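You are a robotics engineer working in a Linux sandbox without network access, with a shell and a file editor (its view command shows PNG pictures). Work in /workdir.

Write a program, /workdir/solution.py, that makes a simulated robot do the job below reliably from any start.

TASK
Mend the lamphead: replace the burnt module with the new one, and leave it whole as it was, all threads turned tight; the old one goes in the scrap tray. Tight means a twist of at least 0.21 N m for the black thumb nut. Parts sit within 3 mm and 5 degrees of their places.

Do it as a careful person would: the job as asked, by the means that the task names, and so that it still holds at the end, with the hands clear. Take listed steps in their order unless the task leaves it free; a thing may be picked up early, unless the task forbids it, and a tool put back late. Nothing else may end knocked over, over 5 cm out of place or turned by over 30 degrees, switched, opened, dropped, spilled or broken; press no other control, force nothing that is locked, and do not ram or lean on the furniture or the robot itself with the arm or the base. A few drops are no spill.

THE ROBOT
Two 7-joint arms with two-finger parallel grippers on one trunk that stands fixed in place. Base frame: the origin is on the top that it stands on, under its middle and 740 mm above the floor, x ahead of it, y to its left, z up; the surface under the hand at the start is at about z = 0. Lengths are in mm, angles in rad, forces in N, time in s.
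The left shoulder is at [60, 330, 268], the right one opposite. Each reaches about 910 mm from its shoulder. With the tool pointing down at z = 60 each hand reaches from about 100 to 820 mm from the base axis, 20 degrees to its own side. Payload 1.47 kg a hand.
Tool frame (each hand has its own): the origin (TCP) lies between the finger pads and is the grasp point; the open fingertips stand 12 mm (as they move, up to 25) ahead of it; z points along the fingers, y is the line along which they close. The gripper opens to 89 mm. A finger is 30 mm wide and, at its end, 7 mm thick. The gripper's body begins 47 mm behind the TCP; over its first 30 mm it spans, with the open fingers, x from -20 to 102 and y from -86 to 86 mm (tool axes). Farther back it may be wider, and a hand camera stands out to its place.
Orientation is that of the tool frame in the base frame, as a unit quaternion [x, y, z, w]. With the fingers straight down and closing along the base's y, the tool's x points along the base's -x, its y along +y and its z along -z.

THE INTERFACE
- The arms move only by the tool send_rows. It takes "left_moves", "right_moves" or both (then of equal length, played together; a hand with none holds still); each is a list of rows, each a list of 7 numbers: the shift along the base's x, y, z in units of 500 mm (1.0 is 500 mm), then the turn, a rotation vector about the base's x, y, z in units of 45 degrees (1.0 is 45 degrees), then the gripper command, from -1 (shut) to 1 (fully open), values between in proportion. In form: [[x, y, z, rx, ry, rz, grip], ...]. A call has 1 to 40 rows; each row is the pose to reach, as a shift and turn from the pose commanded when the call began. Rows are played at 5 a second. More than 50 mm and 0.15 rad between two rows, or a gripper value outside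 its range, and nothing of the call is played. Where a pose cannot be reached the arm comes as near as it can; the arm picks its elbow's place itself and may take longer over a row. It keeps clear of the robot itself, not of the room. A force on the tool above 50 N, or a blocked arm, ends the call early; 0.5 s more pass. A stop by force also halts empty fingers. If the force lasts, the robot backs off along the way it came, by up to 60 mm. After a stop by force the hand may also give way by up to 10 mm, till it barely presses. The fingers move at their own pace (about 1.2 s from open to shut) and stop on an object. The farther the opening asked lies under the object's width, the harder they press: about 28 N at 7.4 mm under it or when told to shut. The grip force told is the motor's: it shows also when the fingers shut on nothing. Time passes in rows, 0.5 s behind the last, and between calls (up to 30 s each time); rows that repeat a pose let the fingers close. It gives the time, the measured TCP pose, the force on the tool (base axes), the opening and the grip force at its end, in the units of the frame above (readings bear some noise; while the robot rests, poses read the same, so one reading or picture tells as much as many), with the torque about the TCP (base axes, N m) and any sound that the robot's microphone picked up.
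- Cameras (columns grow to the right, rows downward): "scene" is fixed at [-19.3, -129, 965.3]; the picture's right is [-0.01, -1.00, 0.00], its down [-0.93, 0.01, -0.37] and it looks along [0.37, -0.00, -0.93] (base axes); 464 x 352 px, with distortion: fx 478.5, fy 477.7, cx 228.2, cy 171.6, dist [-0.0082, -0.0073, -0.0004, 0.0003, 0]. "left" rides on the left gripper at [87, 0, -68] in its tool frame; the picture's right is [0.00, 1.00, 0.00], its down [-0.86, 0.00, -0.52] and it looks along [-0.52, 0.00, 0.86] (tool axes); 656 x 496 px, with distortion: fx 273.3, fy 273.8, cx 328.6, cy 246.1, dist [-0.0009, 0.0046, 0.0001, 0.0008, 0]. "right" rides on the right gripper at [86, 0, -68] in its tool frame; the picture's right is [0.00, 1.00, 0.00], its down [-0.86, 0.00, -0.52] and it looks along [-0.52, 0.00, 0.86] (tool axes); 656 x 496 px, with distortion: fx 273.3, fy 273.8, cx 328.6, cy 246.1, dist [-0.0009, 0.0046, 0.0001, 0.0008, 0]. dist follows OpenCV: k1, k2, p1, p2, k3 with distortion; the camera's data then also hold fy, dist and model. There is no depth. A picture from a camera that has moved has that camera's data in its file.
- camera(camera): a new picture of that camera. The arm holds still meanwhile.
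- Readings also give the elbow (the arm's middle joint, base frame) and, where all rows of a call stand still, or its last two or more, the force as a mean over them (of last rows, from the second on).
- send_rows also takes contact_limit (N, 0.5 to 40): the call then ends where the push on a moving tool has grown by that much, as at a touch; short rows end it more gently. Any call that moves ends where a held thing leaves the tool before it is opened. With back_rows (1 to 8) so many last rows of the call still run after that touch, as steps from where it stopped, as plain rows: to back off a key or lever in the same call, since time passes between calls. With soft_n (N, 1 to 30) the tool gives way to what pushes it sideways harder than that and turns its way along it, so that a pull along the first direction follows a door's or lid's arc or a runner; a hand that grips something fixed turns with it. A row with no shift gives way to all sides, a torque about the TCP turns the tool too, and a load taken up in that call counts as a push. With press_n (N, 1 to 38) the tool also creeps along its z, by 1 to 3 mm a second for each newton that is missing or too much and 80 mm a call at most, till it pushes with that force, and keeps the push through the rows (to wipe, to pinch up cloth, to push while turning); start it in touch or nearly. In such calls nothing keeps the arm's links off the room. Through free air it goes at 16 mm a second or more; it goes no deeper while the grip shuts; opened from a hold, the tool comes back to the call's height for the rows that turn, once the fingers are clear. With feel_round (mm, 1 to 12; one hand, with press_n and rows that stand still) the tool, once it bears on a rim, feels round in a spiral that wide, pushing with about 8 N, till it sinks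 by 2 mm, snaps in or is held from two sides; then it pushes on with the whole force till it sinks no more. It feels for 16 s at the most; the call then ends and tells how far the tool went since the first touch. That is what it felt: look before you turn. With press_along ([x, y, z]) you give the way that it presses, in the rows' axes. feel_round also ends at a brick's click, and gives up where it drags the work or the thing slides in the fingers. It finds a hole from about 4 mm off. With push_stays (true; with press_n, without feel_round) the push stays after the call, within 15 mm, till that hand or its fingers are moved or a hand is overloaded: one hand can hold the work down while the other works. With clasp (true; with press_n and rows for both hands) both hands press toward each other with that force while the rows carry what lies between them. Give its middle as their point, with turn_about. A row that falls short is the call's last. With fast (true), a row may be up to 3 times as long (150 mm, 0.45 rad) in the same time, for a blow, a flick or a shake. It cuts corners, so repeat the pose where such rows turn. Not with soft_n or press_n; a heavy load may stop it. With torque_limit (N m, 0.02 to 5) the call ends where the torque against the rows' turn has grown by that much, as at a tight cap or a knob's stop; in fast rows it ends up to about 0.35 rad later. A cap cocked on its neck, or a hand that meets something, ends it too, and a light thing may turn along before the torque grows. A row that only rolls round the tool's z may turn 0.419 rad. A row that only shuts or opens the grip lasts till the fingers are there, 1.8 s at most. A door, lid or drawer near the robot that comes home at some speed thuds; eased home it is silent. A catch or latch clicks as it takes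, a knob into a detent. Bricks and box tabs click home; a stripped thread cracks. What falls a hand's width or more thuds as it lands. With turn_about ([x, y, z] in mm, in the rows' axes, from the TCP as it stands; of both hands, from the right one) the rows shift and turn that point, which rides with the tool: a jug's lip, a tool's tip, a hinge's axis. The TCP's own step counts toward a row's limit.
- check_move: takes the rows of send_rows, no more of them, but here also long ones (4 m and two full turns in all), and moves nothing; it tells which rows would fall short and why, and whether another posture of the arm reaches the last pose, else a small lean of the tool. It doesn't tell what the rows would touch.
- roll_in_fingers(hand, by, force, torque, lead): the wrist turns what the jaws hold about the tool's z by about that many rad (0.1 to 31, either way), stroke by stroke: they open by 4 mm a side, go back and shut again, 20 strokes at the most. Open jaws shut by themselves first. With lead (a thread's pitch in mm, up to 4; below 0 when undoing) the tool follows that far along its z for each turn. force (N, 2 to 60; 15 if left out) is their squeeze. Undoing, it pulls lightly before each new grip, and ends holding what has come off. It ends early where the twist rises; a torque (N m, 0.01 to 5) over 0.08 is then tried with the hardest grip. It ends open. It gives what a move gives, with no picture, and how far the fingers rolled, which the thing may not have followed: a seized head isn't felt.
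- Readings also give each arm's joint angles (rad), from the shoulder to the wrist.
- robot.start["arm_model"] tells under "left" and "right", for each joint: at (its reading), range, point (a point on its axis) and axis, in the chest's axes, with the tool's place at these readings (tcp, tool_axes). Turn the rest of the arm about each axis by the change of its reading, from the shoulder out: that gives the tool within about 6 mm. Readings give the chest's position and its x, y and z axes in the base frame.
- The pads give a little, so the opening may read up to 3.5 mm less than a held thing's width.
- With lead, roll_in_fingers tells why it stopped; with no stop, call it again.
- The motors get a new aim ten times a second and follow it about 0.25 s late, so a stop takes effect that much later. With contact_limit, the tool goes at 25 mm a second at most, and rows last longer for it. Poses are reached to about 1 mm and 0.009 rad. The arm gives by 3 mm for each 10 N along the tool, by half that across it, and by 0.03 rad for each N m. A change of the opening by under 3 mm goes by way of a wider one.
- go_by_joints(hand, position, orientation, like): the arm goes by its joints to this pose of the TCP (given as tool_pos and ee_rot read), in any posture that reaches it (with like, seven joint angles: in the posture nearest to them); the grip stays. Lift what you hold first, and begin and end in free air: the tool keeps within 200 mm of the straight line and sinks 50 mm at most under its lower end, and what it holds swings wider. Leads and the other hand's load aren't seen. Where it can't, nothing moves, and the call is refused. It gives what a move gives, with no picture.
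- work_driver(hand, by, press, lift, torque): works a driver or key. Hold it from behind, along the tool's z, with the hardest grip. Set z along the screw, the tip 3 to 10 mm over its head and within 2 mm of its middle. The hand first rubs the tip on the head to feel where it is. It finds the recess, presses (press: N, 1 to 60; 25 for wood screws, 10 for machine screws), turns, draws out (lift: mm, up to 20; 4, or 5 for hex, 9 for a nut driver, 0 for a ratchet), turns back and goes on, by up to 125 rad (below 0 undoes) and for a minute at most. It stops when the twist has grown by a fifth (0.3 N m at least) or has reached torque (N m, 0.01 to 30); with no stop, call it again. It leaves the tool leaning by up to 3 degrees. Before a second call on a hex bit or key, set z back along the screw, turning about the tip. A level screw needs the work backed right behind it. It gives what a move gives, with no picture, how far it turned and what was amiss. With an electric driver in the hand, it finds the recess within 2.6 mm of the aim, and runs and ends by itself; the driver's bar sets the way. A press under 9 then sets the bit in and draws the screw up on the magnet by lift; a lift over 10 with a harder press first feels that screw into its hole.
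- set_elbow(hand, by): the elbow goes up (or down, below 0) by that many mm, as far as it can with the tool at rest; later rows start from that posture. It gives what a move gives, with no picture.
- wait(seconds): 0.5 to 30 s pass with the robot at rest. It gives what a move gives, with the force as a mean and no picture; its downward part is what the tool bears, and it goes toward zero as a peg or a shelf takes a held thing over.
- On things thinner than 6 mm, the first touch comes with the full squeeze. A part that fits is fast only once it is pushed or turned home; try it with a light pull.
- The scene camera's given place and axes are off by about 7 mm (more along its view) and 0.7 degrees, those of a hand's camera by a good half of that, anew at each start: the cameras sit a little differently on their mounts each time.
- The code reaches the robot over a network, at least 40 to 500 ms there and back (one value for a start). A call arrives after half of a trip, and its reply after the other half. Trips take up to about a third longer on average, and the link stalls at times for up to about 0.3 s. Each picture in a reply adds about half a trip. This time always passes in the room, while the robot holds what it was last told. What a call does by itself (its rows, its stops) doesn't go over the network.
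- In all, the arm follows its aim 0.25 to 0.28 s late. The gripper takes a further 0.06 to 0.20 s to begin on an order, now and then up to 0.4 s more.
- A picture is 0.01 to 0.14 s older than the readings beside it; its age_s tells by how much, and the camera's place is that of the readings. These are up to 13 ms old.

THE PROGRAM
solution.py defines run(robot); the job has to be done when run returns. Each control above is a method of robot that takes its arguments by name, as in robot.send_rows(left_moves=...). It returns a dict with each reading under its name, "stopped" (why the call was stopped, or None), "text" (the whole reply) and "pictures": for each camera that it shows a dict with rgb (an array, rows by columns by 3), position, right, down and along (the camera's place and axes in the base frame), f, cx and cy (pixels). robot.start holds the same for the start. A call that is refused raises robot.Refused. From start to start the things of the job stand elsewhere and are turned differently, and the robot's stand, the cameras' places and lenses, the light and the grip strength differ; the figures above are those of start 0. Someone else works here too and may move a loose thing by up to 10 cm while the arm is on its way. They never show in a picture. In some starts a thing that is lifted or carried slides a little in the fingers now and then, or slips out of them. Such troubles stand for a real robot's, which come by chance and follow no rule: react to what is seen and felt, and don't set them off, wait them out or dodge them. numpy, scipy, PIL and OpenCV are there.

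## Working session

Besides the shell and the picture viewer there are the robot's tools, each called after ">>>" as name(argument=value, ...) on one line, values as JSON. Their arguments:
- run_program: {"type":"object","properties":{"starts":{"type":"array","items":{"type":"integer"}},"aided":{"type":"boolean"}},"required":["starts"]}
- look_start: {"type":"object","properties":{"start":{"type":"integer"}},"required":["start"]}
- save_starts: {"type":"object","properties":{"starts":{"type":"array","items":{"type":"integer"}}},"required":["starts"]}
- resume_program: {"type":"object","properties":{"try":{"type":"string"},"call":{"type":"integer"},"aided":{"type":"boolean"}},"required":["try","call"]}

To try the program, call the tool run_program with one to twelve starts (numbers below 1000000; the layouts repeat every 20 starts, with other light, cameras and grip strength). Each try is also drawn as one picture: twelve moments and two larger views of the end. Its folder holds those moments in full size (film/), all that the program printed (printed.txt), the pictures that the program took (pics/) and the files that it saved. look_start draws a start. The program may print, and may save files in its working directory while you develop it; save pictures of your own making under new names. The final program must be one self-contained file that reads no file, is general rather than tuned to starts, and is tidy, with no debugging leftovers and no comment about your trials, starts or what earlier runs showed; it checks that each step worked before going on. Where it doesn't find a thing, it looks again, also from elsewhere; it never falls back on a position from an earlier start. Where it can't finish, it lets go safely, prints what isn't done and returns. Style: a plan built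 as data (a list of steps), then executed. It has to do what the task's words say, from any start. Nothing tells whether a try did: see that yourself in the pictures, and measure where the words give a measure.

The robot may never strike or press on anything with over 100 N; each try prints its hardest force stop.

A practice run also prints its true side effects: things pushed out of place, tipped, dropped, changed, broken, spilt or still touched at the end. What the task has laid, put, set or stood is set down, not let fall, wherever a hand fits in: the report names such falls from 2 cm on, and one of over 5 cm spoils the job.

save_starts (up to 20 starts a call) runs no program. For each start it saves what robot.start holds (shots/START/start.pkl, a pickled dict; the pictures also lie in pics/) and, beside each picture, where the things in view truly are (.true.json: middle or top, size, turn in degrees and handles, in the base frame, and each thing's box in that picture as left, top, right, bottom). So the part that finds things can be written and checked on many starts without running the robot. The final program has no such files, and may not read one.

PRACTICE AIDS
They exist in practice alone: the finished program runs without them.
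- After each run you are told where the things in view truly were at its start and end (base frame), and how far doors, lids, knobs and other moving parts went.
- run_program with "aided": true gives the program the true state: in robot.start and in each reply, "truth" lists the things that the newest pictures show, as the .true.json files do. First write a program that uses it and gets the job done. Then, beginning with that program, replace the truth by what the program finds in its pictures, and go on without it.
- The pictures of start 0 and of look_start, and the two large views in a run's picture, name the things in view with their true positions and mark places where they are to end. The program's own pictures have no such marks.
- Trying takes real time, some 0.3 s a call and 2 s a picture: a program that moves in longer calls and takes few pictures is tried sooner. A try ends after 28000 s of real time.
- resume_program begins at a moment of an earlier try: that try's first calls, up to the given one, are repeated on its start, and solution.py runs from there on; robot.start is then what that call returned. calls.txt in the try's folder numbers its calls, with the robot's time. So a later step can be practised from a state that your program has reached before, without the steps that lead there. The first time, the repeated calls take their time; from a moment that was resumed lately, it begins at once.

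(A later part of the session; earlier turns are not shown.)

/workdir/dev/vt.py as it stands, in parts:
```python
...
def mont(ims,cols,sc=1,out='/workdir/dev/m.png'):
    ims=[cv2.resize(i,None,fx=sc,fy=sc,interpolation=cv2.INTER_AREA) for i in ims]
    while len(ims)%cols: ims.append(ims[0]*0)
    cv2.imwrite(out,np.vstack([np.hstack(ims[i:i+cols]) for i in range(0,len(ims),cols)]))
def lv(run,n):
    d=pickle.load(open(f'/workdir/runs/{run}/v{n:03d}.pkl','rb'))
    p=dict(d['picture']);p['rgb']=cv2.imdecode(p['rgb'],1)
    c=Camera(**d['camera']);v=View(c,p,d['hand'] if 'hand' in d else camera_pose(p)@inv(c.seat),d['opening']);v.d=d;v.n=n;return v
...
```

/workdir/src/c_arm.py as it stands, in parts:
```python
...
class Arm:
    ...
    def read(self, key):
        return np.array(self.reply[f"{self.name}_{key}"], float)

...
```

```bash
cd /workdir && cat > dev/t6.py <<'EOF'
exec(open('/workdir/dev/vt.py').read())
ims=[]
for a in sys.argv[3:]:
    run,n=a.split(':');v=lv(run,int(n));ims.append(v.rgb.astype(np.uint8)[:,:,::-1])
mont(ims,int(sys.argv[1]),float(sys.argv[2]))
EOF
grep "look right" runs/016_start4/log.txt | sed -n '20,24p;36,42p' | cut -c1-120; python3 dev/t6.py 3 0.8 016_start4:40 016_start4:42 016_start4:38 016_start2:23 016_start2:24 016_start16:22
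```

```text
[611] look right 24 (319.1,-519.8,59.5 y150.3 l-0.2,0.2) lens plate[319.0, -520.0, 39.0]y150.0t0
[619] look right 25 (319.6,-519.3,78.7 y149.9 l0.5,0.3) lens plate[320.0, -520.0, 7.0]y150.0t0
[640] look right 26 (179.9,178.7,60.1 y-149.7 l-0.2,-0.3) reflector block[180.0, 179.0, 42.0]y-150.0t0
[648] look right 27 (180.2,180.7,76.8 y-150.3 l0.2,-0.2) reflector block[180.0, 181.0, 6.0]y-150.0t0
[654] look right 28 (255.2,-199.6,149.1 y-179.5 l0.2,-0.0) module[191.0, -178.0, 6.0]y131.0t0
[810] look right 40 (312.3,-331.0,150.3 y-133.2 l0.0,0.1) lens plate[349.0, -372.0, 7.0]y-157.0t180
[815] look right 41 (331.1,-389.3,150.1 y-141.5 l-0.1,0.0) lens plate[349.0, -372.0, 7.0]y-157.0t180
[831] look right 42 (339.8,-376.3,68.3 y-157.0 l0.3,25.8) lens plate[349.0, -372.0, 7.0]y-157.0t180
[839] look right 43 (340.7,-374.3,27.3 y-157.0 l-0.1,25.8) lens plate[349.0, -371.0, 7.0]y-157.0t180
[845] look right 44 (312.1,-515.8,63.8 y149.8 l-0.1,26.2) lens plate[320.0, -520.0, 43.0]y150.0t180
[852] look right 45 (312.9,-515.8,79.5 y149.3 l-0.2,26.1) lens plate[320.0, -520.0, 7.0]y150.0t180
[857] look right 46 (320.4,-519.8,66.1 y149.8 l0.1,0.1) lens plate[320.0, -520.0, 7.0]y150.0t180
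```

View /workdir/dev/m.png

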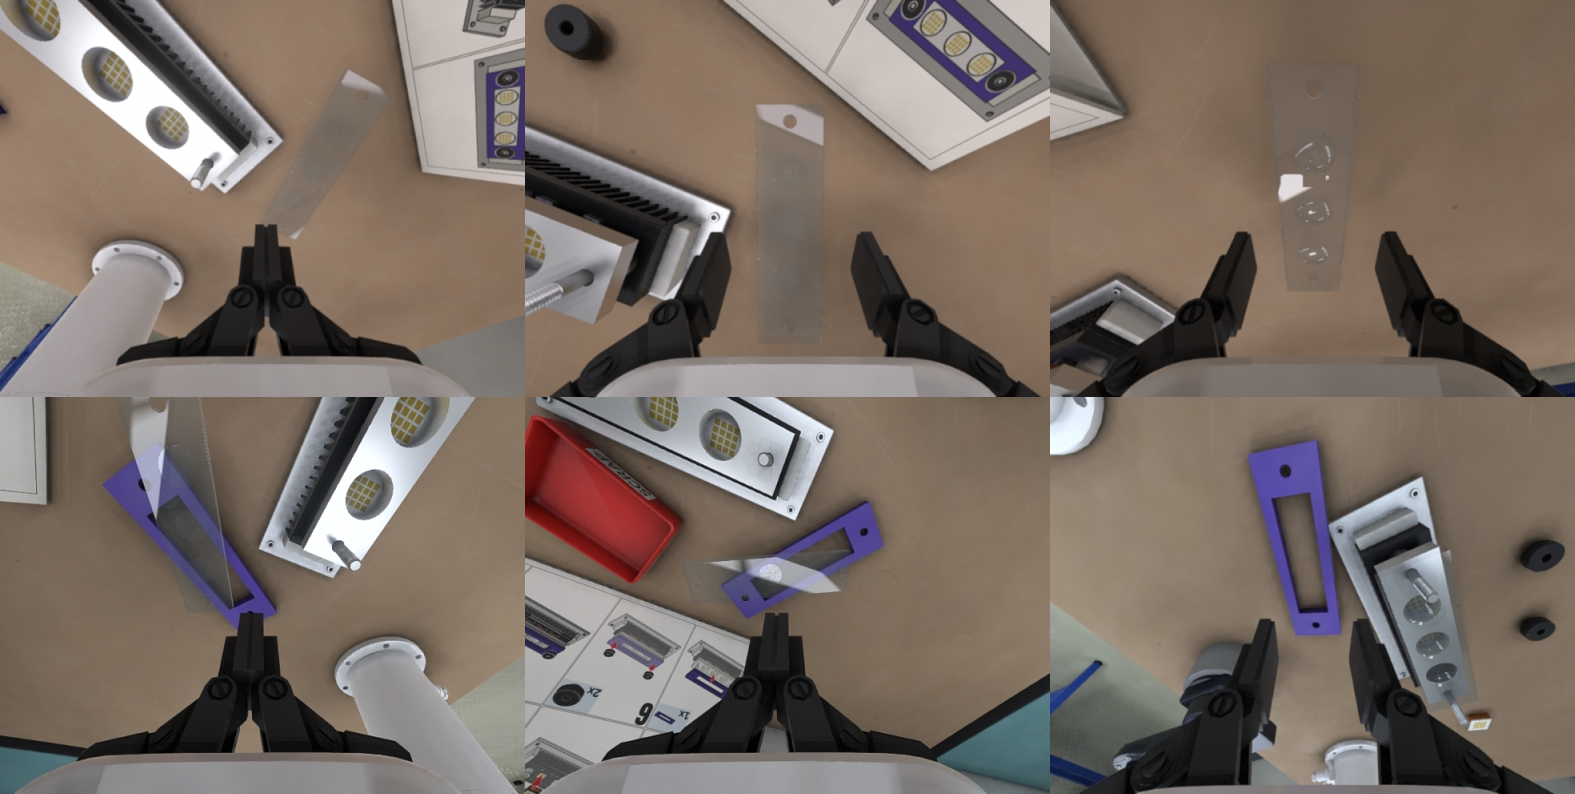

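```bash
cd /workdir && echo "-- 3"; awk '{t=substr($1,2,length($1)-2)+0; if(t>=578&&t<=600)print}' runs/016_start3/log.txt | cut -c1-215 | head -14; grep -n "59[0-9]\.\|58[0-9]\." runs/016_start3/calls.txt | head -12 | cut -c1-160; echo "-- 19";  awk '{t=substr($1,2,length($1)-2)+0; if(t>=88&&t<=112)print}' runs/016_start19/log.txt | grep -v "refine\|look"| cut -c1-215 | head -10; echo "-- 16"; awk '{t=substr($1,2,length($1)-2)+0; if(t>=630&&t<=745)print}' runs/016_start16/log.txt | grep "search\|refine\|STOP\|!!!\|move left\|sight" | cut -c1-190 | sed -n '1,14p;38,60p'
```

```text
-- 3
[578] move left (300.3,49.3,137.3 y90.0 l-0.2,-0.2) -> None  @(299.7,49.3,138.1 y90.0 l-0.3,-0.2) op44.0 F[0.0, 0.3, -1.6] j[0.6, -0.2, 0.3, 2.5, 0.1, 0.8, -0.8]
[578]   no way left (120.5,-180.4,25.3 y150.0 l-0.2,-0.2) 14 left hand would fall short: row 12, 13, 14 (row 12: the arm would meet the other arm; short by 19.0 mm and 0.07 rad; no clear posture reaches the last pos
[578]   no way left (120.5,-180.4,25.3 y150.0 l-0.2,-0.2) 17 left hand would fall short: row 15, 16, 17 (row 15: the arm would meet the other arm; short by 23.0 mm and 0.052 rad; no clear posture reaches the last po
[578]   no way left (120.5,-180.4,25.3 y150.0 l-0.2,-0.2) 20 left hand would fall short: row 18, 19, 20 (row 18: the arm would meet the other arm; short by 29.0 mm and 0.052 rad; no clear posture reaches the last po
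[583] move left (180.2,-200.6,61.3 y120.0 l-0.2,-0.2) -> None  @(181.5,-200.4,61.1 y119.9 l0.1,-0.1) op44.0 F[0.3, -0.3, -1.5] j[1.0, 0.5, 0.4, 1.9, -0.3, 0.8, 0.5]
[583] look left 26 (181.5,-200.4,61.1 y119.9 l0.1,-0.1) module[240.0, -145.0, 6.0]y31.0t0 reflector block[181.0, -200.0, 42.0]y-60.0t0
[583] refine [view26] metal (181.2,-199.9,35.8 y119.9 l0.3,0.1) . -> [(181.3,-200.0,37.0 y119.8 l0.3,0.5) 0.99] 
[583] check_hold . left -> 1.83  hold(0.4,-0.0,-24.1 y179.9 l-0.3,-0.6)
[586] move left (180.2,-200.6,17.4 y120.1 l-0.3,-0.6) -> stopped in row 11 (left hand): the force on the tool changed by as much as was asked; the commanded pose now lies on the row's line, as far along as the tool 
[587] set_fingers left 58 -> None  @(179.6,-200.2,26.2 y119.9 l-0.1,-0.7) op57.6 F[0.1, 0.3, -0.8] j[1.0, 0.6, 0.4, 1.9, -0.3, 0.7, 0.5]
[587] !!!!! take the reflector off the left hand fell short of its goal
[587] ===== free the hands
[587] !!!!! free the hands the left hand fell short of its goal
[587] ===== free the hands
150:150 582.7 s send_rows
151:151 582.8 s camera
152:152 585.6 s send_rows
153:153 587.2 s send_rows
154:154 588.1 s send_rows
155:155 588.9 s send_rows
156:156 589.7 s send_rows
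157:157 590.5 s send_rows
158:158 590.6 s check_move
159:159 595.0 s send_rows
160:160 595.0 s camera
161:161 595.2 s check_move
-- 19
[90] move right (299.9,-249.9,112.0 y-90.0 l0.0,0.0) -> None  @(299.8,-250.4,111.0 y-89.9 l0.0,0.2) op88.6 F[-0.6, 0.2, 0.1] j[0.0, -0.6, 0.4, 2.9, 0.3, 0.8, -1.5]
[90] camera [ 2.1655e+00 -2.2946e+00 -4.4300e-01 -7.0000e-04 -6.5000e-03  9.1000e-03] (300.0,-249.9,0.0 y-90.0 l0.0,0.0)
[90] ===== unscrew the first nut
[90] !!!!! unscrew the first nut the right hand fell short of its goal
[90] ===== free the hands
[90] !!!!! free the hands the right hand fell short of its goal
[90] ===== free the hands
[90] ===== unscrew the first nut
[99] move right (300.1,-169.9,147.2 y-146.3 l0.0,0.0) -> None  @(300.0,-169.6,147.5 y-146.4 l0.3,-0.2) op45.4 F[0.5, -0.5, -0.1] j[-0.1, -0.7, 0.7, 2.8, 0.5, 1.0, -0.4]
[100] move right (300.1,-169.9,137.5 y-146.3 l-0.0,-0.0) -> None  @(300.4,-170.2,137.7 y-145.9 l-0.4,0.2) op45.4 F[-0.2, 0.7, 0.7] j[-0.1, -0.7, 0.7, 2.8, 0.5, 1.0, -0.4]
-- 16
[630] search [view28] red (371.0,270.0,0.0 y-87.4 l0.0,0.0) 110 . -> [(367.0,266.0,0.0 y-89.6 l0.0,0.0) 0.70] 
[630] sight . scrap tray view28 110 -> True 
[636] move right (370.1,269.0,18.3 y-132.4 l0.1,0.2) -> stopped in row 21 (right hand): the force on the tool changed by as much as was asked; the commanded pose now lies on the row's line, 
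[642] search [view29] red (367.0,266.0,0.0 y-89.6 l0.0,0.0) 110 . -> [(367.0,266.0,0.0 y-86.9 l0.0,0.0) 0.44] 
[642] sight . scrap tray view29 110 -> False 
[644] search [view30] red (367.0,266.0,0.0 y-89.6 l0.0,0.0) 130 . -> [(367.0,266.0,0.0 y-86.9 l0.0,0.0) 0.46] 
[644] sight . scrap tray view30 130 -> True 
[644] search [view31] dark (367.0,266.0,4.0 y-86.9 l0.0,0.0) 50 . -> [(374.4,273.4,4.0 y-131.9 l0.0,0.0) 0.38] 
[644] sight . burnt module view31 50 4.00 -> False 
[644] !!!!! put the burnt module in the scrap tray the burnt module is not to be seen in the tray
[647] search [view32] dark (367.0,266.0,0.0 y-86.9 l0.0,0.0) 130 . -> [(218.4,117.4,0.0 y-92.2 l0.0,0.0) 0.26] 
[647] sight . burnt module view32 130 -> False 
[651] search [view33] dark (367.0,266.0,0.0 y-86.9 l0.0,0.0) 200 . -> [(282.4,47.4,0.0 y-92.2 l0.0,0.0) 0.19] 
[651] sight . burnt module view33 200 -> False 
[705] sight . burnt module view43 200 -> False 
[710] search [view44] dark (768.4,386.1,0.0 y-72.9 l0.0,0.0) 280 . -> [(489.8,683.5,0.0 y-91.4 l0.0,0.0) 0.47] 
[710] refine [view44] dark (489.8,683.5,0.0 y-91.4 l0.0,0.0) . 10 False -> [(495.5,660.4,-0.0 y-89.3 l0.0,-0.0) 0.61] 
[710] sight . burnt module view44 280 -> True 
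[724] move left (495.5,660.4,70.0 y-89.3 l0.0,0.0) -> None  @(494.2,661.0,70.6 y-89.4 l-0.2,-0.1) op54.0 F[0.2, 1.1, 0.3] j[-0.5, 0.5, -0.2, 1.9, 0.1, 0.8, 0.8]
[724] search [view45] dark (495.5,660.4,0.0 y-89.3 l0.0,0.0) 110 . -> [(366.9,723.8,0.0 y-94.6 l0.0,0.0) 0.59] 
[724] refine [view45] dark (366.9,723.8,0.0 y-94.6 l0.0,0.0) . 10 False -> [(366.9,723.6,0.0 y-90.2 l-0.0,-0.0) 0.28] 
[724] sight . burnt module view45 110 -> False 
[726] move left (495.7,635.4,150.0 y-89.5 l0.0,0.0) -> None  @(494.8,634.8,150.8 y-89.7 l0.3,0.2) op54.0 F[0.6, -1.4, 0.4] j[-0.4, 0.3, -0.2, 1.9, 0.1, 0.9, 0.9]
[726] search [view46] dark (495.5,660.4,0.0 y-89.3 l0.0,0.0) 130 . -> [(642.9,671.8,0.0 y-94.6 l0.0,0.0) 0.59] 
[726] refine [view46] dark (642.9,671.8,0.0 y-94.6 l0.0,0.0) . 10 False -> [(642.9,671.8,-0.0 y-90.2 l-0.0,-0.0) 0.25] 
[726] sight . burnt module view46 130 -> False 
[730] move left (470.6,657.5,190.0 y-173.5 l0.0,0.0) -> None  @(472.7,658.1,188.6 y-173.1 l-0.3,0.0) op54.0 F[-0.6, 0.3, 0.0] j[-0.6, 0.2, -0.1, 1.9, 0.0, 1.0, -0.6]
[730] search [view47] dark (495.5,660.4,0.0 y-89.3 l0.0,0.0) 200 . -> [(276.9,877.8,0.0 y-94.6 l0.0,0.0) 0.56] 
[730] refine [view47] dark (276.9,877.8,0.0 y-94.6 l0.0,0.0) . 10 False -> [(276.9,877.8,0.0 y-94.6 l0.0,0.0) 0.00] 
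[730] sight . burnt module view47 200 -> False 
[735] move left (491.3,685.0,250.0 y99.6 l0.0,0.0) -> None  @(490.8,684.8,249.9 y99.5 l0.1,-0.1) op54.0 F[0.1, -0.7, -0.2] j[-0.7, 0.3, 0.0, 1.6, -0.0, 1.2, -2.1]
[735] search [view48] dark (495.5,660.4,0.0 y-89.3 l0.0,0.0) 280 . -> [(752.9,595.8,0.0 y-121.1 l0.0,0.0) 0.61] 
[735] refine [view48] dark (752.9,595.8,0.0 y-121.1 l0.0,0.0) . 10 False -> [(754.9,591.7,-0.7 y-88.8 l-0.0,0.0) 1.00] 
[735] sight . burnt module view48 280 -> True 
[743] move left (748.9,591.5,71.1 y-178.8 l0.0,14.3) -> stopped in row 18 (left hand): the force on the tool passed its limit at 65 N (the readings are from after the stop); the commanded po
[743] !!!!! put the burnt module in the scrap tray the left hand was stopped: stopped in row 18 (left hand): the force on the tool passed its limit at 65 N (the readings are from after the s
[745] move left (672.3,613.5,141.9 y156.8 l-3.2,16.4) -> None  @(670.9,618.2,145.3 y157.7 l-2.5,14.9) op54.0 F[-2.4, -0.2, -1.0] j[-0.5, 0.6, -0.0, 1.5, 0.2, 0.9, -1.0]
```

View /workdir/runs/016_start16/film.png

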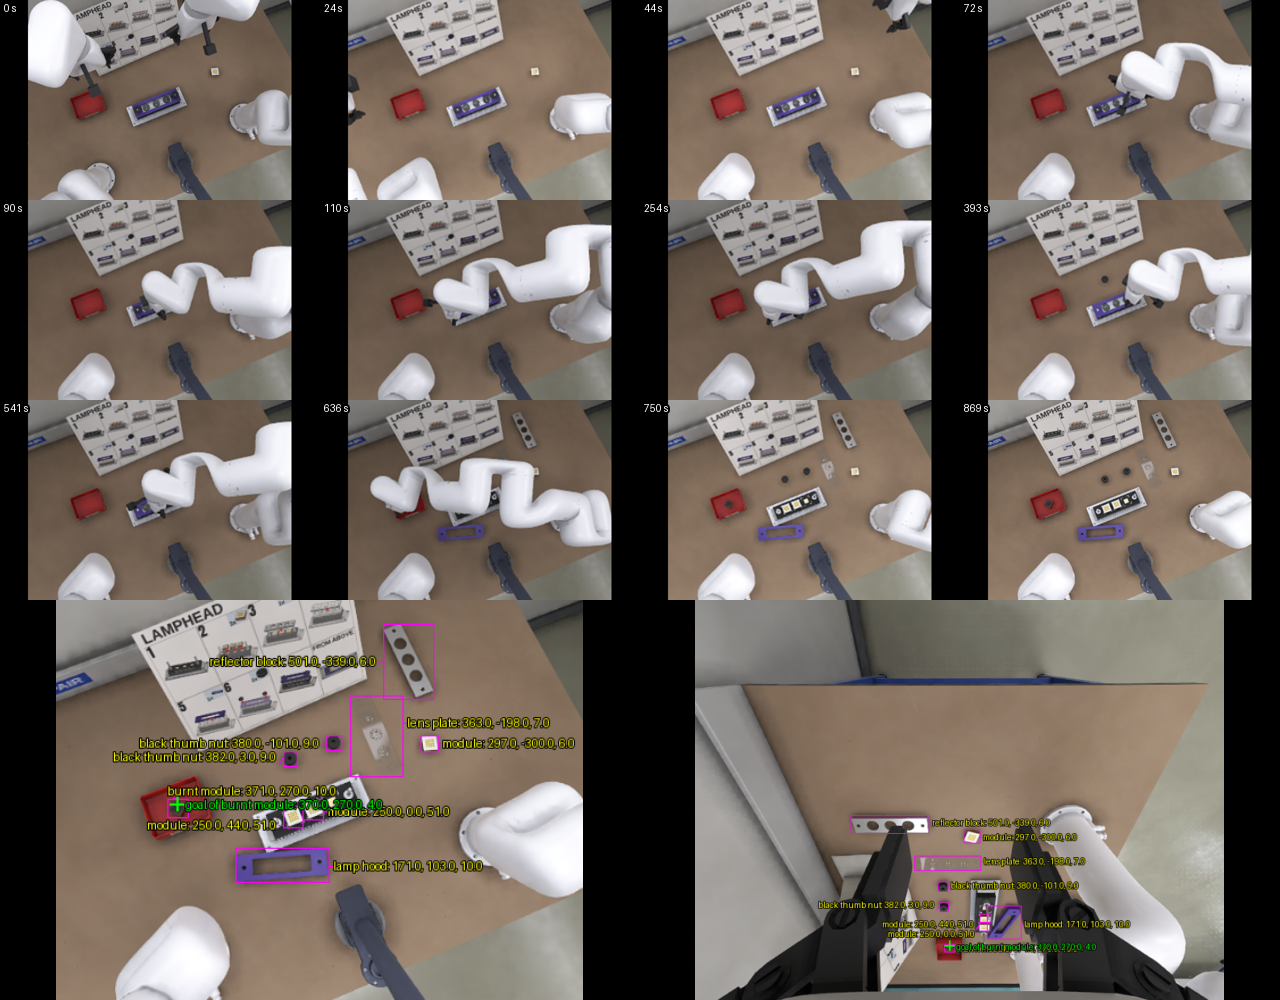

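```bash
cd /workdir; wc -l src/*.py; cat src/a_geometry.py src/b_vision.py
```

```text
  162 src/a_geometry.py
  229 src/b_vision.py
  164 src/c_arm.py
  125 src/d_bench.py
  524 src/e_job.py
 1204 total
"""Mend the lamphead: open it, swap the burnt module for the new one and close it again.

Lengths are in mm, angles in rad. Poses are 4x4 matrices in the base frame. A thing's frame lies in
the middle of its underside, x along its length. A hand's frame lies at the TCP, with z pointing
back along the fingers, y along the line on which they close and x away from the hand's camera.
"""
from dataclasses import dataclass, field

import cv2
import numpy as np
from numpy import pi as PI
from numpy.linalg import inv, norm
from scipy import ndimage
from scipy.optimize import least_squares
from scipy.spatial.transform import Rotation


class Trouble(Exception):
    """A step did not go as it should; it may be tried again."""


# ---------------------------------------------------------------- geometry

def wrap(angle, period=2 * PI):
    return (angle + period / 2) % period - period / 2


def twist(vector):
    """The pose made of a shift and a rotation vector."""
    pose = np.eye(4)
    pose[:3, 3] = vector[:3]
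    pose[:3, :3] = Rotation.from_rotvec(vector[3:6]).as_matrix()
    return pose


def frame(x=0.0, y=0.0, z=0.0, yaw=0.0):
    return twist([x, y, z, 0, 0, yaw])


def yaw_of(pose):
    return np.arctan2(pose[1, 0] - pose[0, 1], pose[0, 0] + pose[1, 1])


def upright(pose, z):
    """The level pose with this one's place and heading, at the height z."""
    return frame(pose[0, 3], pose[1, 3], z, yaw_of(pose))


def raised(pose, height):
    return frame(z=height) @ pose


def gap(start, goal):
    """Shift and rotation vector, in base axes, from one pose to another."""
    turn = Rotation.from_matrix(goal[:3, :3] @ start[:3, :3].T).as_rotvec()
    return np.r_[goal[:3, 3] - start[:3, 3], turn]


def shifted(pose, step):
    """The pose after a step as gap() gives it."""
    moved = twist(step)
    moved[:3, :3] = moved[:3, :3] @ pose[:3, :3]
    moved[:3, 3] += pose[:3, 3]
    return moved


def apart(one, other):
    return norm(one[:2, 3] - other[:2, 3])


def carry(pose, points):
    return points @ pose[:3, :3].T + pose[:3, 3]


def lattice(xs, ys, z):
    """Points of a level grid, indexed by x and y."""
    x, y = np.meshgrid(xs, ys, indexing="ij")
    return np.stack([x, y, np.full(x.shape, float(z))], -1)


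def slab(back, front, half_width, z):
    """Points that cover a level rectangle, at most 12 mm apart."""
    xs = np.linspace(back, front, int((front - back) / 12) + 2)
    ys = np.linspace(-half_width, half_width, int(half_width / 6) + 2)
    return lattice(xs, ys, z).reshape(-1, 3)


# ---------------------------------------------------------------- the things

@dataclass(frozen=True)
class Shape:
    length: float
    width: float
    height: float
    tone: str = ""            # the colour measure that sets it off from its surroundings
    symmetry: float = PI      # turn after which it looks the same; 0 for a round thing
    walls: bool = True        # whether its sides share that colour
    grip: float = 0.0         # height of the TCP over its underside when it is held
    holes: tuple = ()         # cut-outs: place along its length and shape
    mark: "Shape" = None      # a feature in its middle that shows better than its outline
    slope: float = np.inf     # how steeply it rises from its front edge

    def depth(self, x, y):
        """How far points lie outside its outline (below 0: inside)."""
        if not self.symmetry:
            return np.hypot(x, y) - self.width / 2
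        return np.maximum(abs(x) - self.length / 2, abs(y) - self.width / 2)

    def solid(self, x, y):
        return np.all([self.depth(x, y) < 0] + [hole.depth(x - place, y) > 0 for place, hole in self.holes], 0)

    def outline(self):
        """Points on the edge of its top and their outward normals."""
        if not self.symmetry:
            normals = np.array([(np.cos(a), np.sin(a), 0) for a in np.arange(32) * PI / 16])
            return normals * self.width / 2 + (0, 0, self.height), normals
        x, y, z = self.length / 2, self.width / 2, self.height
        along = np.linspace(2 - x, x - 2, max(18, int(x / 1.5)))
        across = np.linspace(1.5 - y, y - 1.5, int(y / 0.85))
        pairs = [[(a, s * y, z), (0, s, 0)] for a in along for s in (-1, 1)]
        pairs += [[(s * x, a, z), (s, 0, 0)] for a in across for s in (-1, 1)]
        return np.array(pairs).transpose(1, 0, 2)

    def turns(self):
        """The turns about its upright axis that leave it as it is, the smallest first."""
        step = self.symmetry or PI / 6
        return sorted(wrap(np.arange(0, 2 * PI - 0.01, step)), key=abs)


def disc(diameter, height=0, tone="", **more):
    return Shape(diameter, diameter, height, tone, symmetry=0, **more)


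STUDS = (-80.0, 80.0)         # places along the lamphead
NESTS = (-44.0, 0.0, 44.0)
STUD_TOP = 104.0
NUT_FREE = 102.0              # a nut's underside when it has been drawn off the thread
NEST_FLOOR = 45.0
TRAY_FLOOR = 4.0
THREAD_PITCH = 1.25
TIGHT = 0.3                   # N m at the wrist, safely over the 0.21 asked for

NUT = disc(30, 18, "dark", grip=27.5, mark=disc(9.6, 18, "hollow", walls=False))
HOOD = Shape(192, 56, 11, "purple", grip=23.0, holes=((0, Shape(124, 34, 0)),))
LENS = Shape(184, 50, 9, "glass", grip=23.8)
REFLECTOR = Shape(184, 44, 12, "metal", walls=False, grip=25.0, holes=tuple((x, disc(29)) for x in NESTS))
MODULE = Shape(32, 32, 12, "white", symmetry=PI / 2, walls=False, grip=28.0)
BURNT = Shape(32, 32, 12, "dark", symmetry=PI / 2, grip=28.0)
TRAY = Shape(130, 100, 30, "red")
LEAFLET = Shape(424, 196, 270, slope=2.0)
LAMP_BODY = [(0, Shape(244, 84, 12)), (0, Shape(214, 56, 58))] + [(x, disc(10, STUD_TOP)) for x in STUDS]
ROBOT_BODY = [(frame(60, 330), disc(126, 600)), (frame(60, -330), disc(126, 600)), (frame(), disc(150, 600))]


@dataclass(eq=False)
class Thing:
    name: str
    shape: Shape
    seat: tuple = None        # where it belongs: place along the lamphead and height
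    place: str = "lamp"       # "lamp", "hand", "table", "tray" or "lost"
    pose: np.ndarray = None   # where it was last known to be


# ---------------------------------------------------------------- seeing

def camera_pose(picture):
    u, _, vt = np.linalg.svd(np.array([picture["right"], picture["down"], picture["along"]], float).T)
    pose = frame(*picture["position"])
    pose[:3, :3] = u @ vt
    return pose


def fingertip(opening):
    """How far the fingertips stand ahead of the TCP."""
    return np.interp(opening, [20, 32, 44, 50, 56, 70, 89], [24.8, 24.3, 23.4, 22.8, 21.7, 19, 12])


@dataclass
class Camera:
    """A hand's camera: its stated seat on the hand, that seat's error and the table's colour in it."""
    seat: np.ndarray
    error: np.ndarray = field(default_factory=lambda: np.eye(4))
    table: np.ndarray = None
    doubt: float = 3.0        # mm by which it may still be off

    def learn_table(self, views):
        ground = lattice(np.arange(120, 420, 6), np.arange(-600, 600, 6), 0).reshape(-1, 3)
        colours = np.concatenate([np.stack([view.sample(hue, ground) for hue in view.hues], 1)
                                  [view.sample(view.clear, ground) > 0.99] for view in views])
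        self.table = np.median(colours, 0)
        for _ in range(3):
            self.table = np.median(colours[abs(colours - self.table).max(1) < 0.06], 0)


class View:
    """One picture of a hand's camera, with its geometry and its colour measures."""

    def __init__(self, camera, picture, hand, opening):
        self.camera, self.hand = camera, hand
        self.focal = np.array([picture["f"], picture.get("fy", picture["f"])])
        self.centre = np.array([picture["cx"], picture["cy"]])
        self.distortion = picture.get("dist", np.zeros(5))
        self.rgb = picture["rgb"].astype(np.float32)
        red, green, blue = np.log(cv2.GaussianBlur(self.rgb, (0, 0), 1.0) + 6).transpose(2, 0, 1)
        self.hues = (red - blue, red - 2 * green + blue)
        self.light = green
        self.clear = self.past_gripper(opening)
        self.measures = {}

    @property
    def pose(self):
        return self.hand @ self.camera.seat @ self.camera.error

    def project(self, points):
        """Pixels of points; those far outside the field of view land far outside the picture."""
        local = carry(inv(self.pose), points)
        flat = np.clip(local[..., :2] / np.maximum(local[..., 2:], 1.0), -2.5, 2.5)
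        x, y = flat[..., 0], flat[..., 1]
        k1, k2, p1, p2, k3 = self.distortion
        r2 = x * x + y * y
        gain = 1 + r2 * (k1 + r2 * (k2 + r2 * k3))
        bent = np.stack([x * gain + 2 * p1 * x * y + p2 * (r2 + 2 * x * x),
                         y * gain + p1 * (r2 + 2 * y * y) + 2 * p2 * x * y], -1)
        return bent * self.focal + self.centre

    def sample(self, image, points):
        return pixels(image, self.project(points))

    def past_gripper(self, opening):
        """1 where the gripper does not hide the room."""
        mask = np.zeros(self.light.shape, np.float32)
        mask[5:int(0.91 * len(mask)), 5:-5] = 1
        inner, tip = opening / 2, fingertip(opening) + 1.5
        finger = [(inner, -tip), (inner + 9, -tip), (inner, 22), (inner + 25, 22)]
        linkage = [(inner + 4, 17), (inner + 24, 17), (inner + 44, 50), (8, 62)]
        for side in (-1, 1):
            for section in (finger, linkage):
                corners = np.array([(x, side * y, z) for x in (-16, 16) for y, z in section])
                outline = np.rint(self.project(carry(self.hand, corners))).astype(np.int32)
                cv2.fillConvexPoly(mask, cv2.convexHull(outline), 0)
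        return mask

    def measure(self, name):
        """A picture that is near 0 on the bare table and near 1 on things of the named colour."""
        if not self.measures:
            cool, tint = self.camera.table[0] - self.hues[0], self.hues[1] - self.camera.table[1]
            odd = np.hypot(cool, 0.7 * tint)
            plain = (odd < 0.05) & (self.clear > 0)
            level = np.median(self.light[plain] if plain.sum() > 500 else self.light)
            light = self.light - level
            red, green, blue = (self.rgb / np.exp(level)).transpose(2, 0, 1)
            warmth = np.exp(self.camera.table[0] / 2)
            self.measures = {
                "table": ((odd < 0.055) & (light > -0.8)).astype(np.float32),
                "purple": (blue - green + 0.15) / 0.75,
                "red": -cool / 0.9,
                "glass": np.clip(cool / 0.09, -0.5, 1.0),
                "metal": np.clip(cool / 0.32, -0.5, 1.0),
                "white": np.clip(np.minimum(light / 0.35, odd / 0.12), -0.3, 1.2),
                "hollow": -light / 1.2,
                "dark": 1.15 - (red - 0.5 * blue) / (warmth - 0.5 / warmth) * 1.3,
            }
        return self.measures[name]


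def pixels(image, places):
    return ndimage.map_coordinates(image, [places[..., 1], places[..., 0]], order=1, cval=0.0)


def overhead(view, name, points):
    """A colour measure at these points, from 0 to 1, and whether the view shows them."""
    places = view.project(points)
    return np.clip(2.5 * pixels(view.measure(name), places) - 0.75, 0, 1), pixels(view.clear, places) > 0.99


def best_match(picture, points, template, size, yaws):
    """The pose in an overhead picture that suits a template (x, y -> weights) best, and its score."""
    cell = points[1, 0, 0] - points[0, 0, 0]
    span = np.arange(-int(size / cell), int(size / cell) + 1) * cell
    scores = []
    for yaw in yaws:
        local = carry(frame(yaw=-yaw), lattice(span, span, 0))
        weights = template(local[..., 0], local[..., 1]).astype(np.float32)
        response = cv2.filter2D(picture.astype(np.float32), -1, weights, borderType=cv2.BORDER_CONSTANT)
        place = np.unravel_index(response.argmax(), response.shape)
        scores.append((response[place], *points[place][:2], yaw))
    score, x, y, yaw = max(scores)
    return frame(x, y, 0, yaw), score


def search(views, shape, around, reach, screened=None):
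    """The likeliest pose of a thing that lies level at the height of `around`, and a score up to 1.

    screened(eye, points) tells which points lie under or behind other things.
    """
    size = np.hypot(shape.length, shape.width) / 2 + 12
    cell = 2.0 if reach < 300 else 3.0
    span = np.arange(-reach - size, reach + size, cell)
    floor = around[2, 3]
    points = lattice(around[0, 3] + span, around[1, 3] + span, floor + shape.height * (0.6 if shape.walls else 1))
    total, weight = 0.003, 0.01
    for view in views:
        value, seen = overhead(view, shape.tone, points)
        if screened:
            seen &= ~screened(view.pose[:3, 3], points)
        sharpness = seen * (300 / norm(points - view.pose[:3, 3], axis=-1)) ** 2
        total, weight = total + value * sharpness, weight + sharpness

    def template(x, y):
        inside = shape.solid(x, y)
        outside = (shape.depth(x, y) < 11) & ~ndimage.binary_dilation(inside, iterations=1 + shape.walls)
        return inside / inside.sum() - outside / outside.sum()

    step = 8 / size if shape.symmetry else PI
    yaws = yaw_of(around) + np.arange(-0.5, 0.5, step / (shape.symmetry or PI)) * shape.symmetry
    pose, score = best_match(total / weight, points, template, size, yaws)
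    return raised(pose, floor), score


def edges(view, shape, pose, reach):
    """Look across the outline for its edges: model points, pixels found, their normals, points in view."""
    points, normals = shape.outline()
    if shape.walls:
        facing = ((carry(inv(pose), view.pose[:3, 3]) - points) * normals).sum(1) > 0
        points[facing, 2] = 0
    places = view.project(carry(pose, points))
    along = view.project(carry(pose, points + 0.1 * np.cross((0, 0, 1), normals))) - places
    along /= norm(along, axis=1, keepdims=True) + 1e-9
    across = along[:, ::-1] * (1, -1)
    across *= np.sign(((view.project(carry(pose, points + 0.1 * normals)) - places) * across).sum(1))[:, None]
    offsets = np.arange(-reach - 2, reach + 2.1, 0.5)
    lines = places[:, None] + offsets[:, None] * across[:, None]
    profile = sum(pixels(view.measure(shape.tone), lines + k * along[:, None]) for k in (-1.5, 0, 1.5)) / 3
    fall = -2 * ndimage.gaussian_filter1d(profile, 1.6, axis=1, order=1, mode="nearest")
    peak = np.clip((fall * np.exp(-0.5 * (offsets / (1.3 * reach)) ** 2)).argmax(1), 1, len(offsets) - 2)
    before, top, after = (fall[np.arange(len(points)), peak + k] for k in (-1, 0, 1))
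    offset = offsets[peak] + 0.5 * np.clip(0.5 * (before - after) / np.minimum(before - 2 * top + after, -1e-6), -1, 1)
    found = places + offset[:, None] * across
    visible = (pixels(view.clear, found - 2.5 * across) > 0.99) & (pixels(view.clear, places - 2.5 * across) > 0.99)
    if shape.tone in ("glass", "metal"):
        visible &= sum(pixels(view.measure("table"), found + k * across) for k in (3, 4.5, 6)) > 1.5
    good = visible & (top > 0.05) & (abs(offset) < reach)
    return points[good], found[good], across[good], visible.sum()


def refine(views, shape, pose, spread, reach=10, calibrate=False):
    """Fit a thing's outline to its edges; spread is how far each of its six freedoms is in doubt.

    With calibrate, the error of the camera's seat is fitted as well. Gives the pose and the share
    of the outline in view that lies on an edge.
    """
    camera, shape = views[0].camera, shape.mark or shape
    error = camera.error
    spread = np.r_[spread, 0.5, [3, 3, 3, 0.01, 0.01, 0.01] if calibrate else []]
    state = np.zeros(len(spread))

    def misfits(state):
        change = state * spread
        if calibrate:
            camera.error = error @ twist(change[7:])
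        moved = pose @ twist(change[:6])
        return np.concatenate([((view.project(carry(moved, points)) - found) * across).sum(1) + change[6]
                               for view, (points, found, across, _) in zip(views, seen)])

    for width in (reach, 0.7 * reach, 0.4 * reach, 3, 3):
        seen = [edges(view, shape, pose @ twist((state * spread)[:6]), max(width, 3)) for view in views]
        scale = max(0.5, width / 5)
        state = least_squares(lambda s: np.r_[np.arcsinh(misfits(s) / scale) * 0.7, s], state, method="lm").x
    support = (abs(misfits(state)) < 1.3).sum() / max(25, sum(count for *_, count in seen))
    return pose @ twist((state * spread)[:6]), support


def refine_level(views, shape, pose, reach=10, calibrate=False):
    """The same for a thing that lies level on a floor of known height."""
    doubt = 0.01 if calibrate else views[0].camera.doubt
    fitted, support = refine(views, shape, pose, (8, 8, doubt, 1e-5, 1e-5, 0.2 if shape.symmetry else 1e-5), reach, calibrate)
    return upright(fitted, pose[2, 3]), support


def find_leaflet(points, bare):
    """The leaflet's pose, from the straight foot and the two ends of what hides the table."""
    def template(x, y):
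        half = LEAFLET.length / 2
        foot = (abs(x) < half) & (y > 0) & (y < 40)
        front = (abs(x) < half) & (y < 0) & (y > -20)
        ends = (abs(x) > half) & (abs(x) < half + 40) & (y > 0) & (y < 40)
        return foot / foot.sum() - 0.5 * front / front.sum() - 0.5 * ends / ends.sum()

    pose, score = best_match(~bare, points, template, LEAFLET.length / 2 + 50, np.radians(np.arange(-150, -29, 2)))
    return pose @ frame(y=LEAFLET.width / 2), score
```

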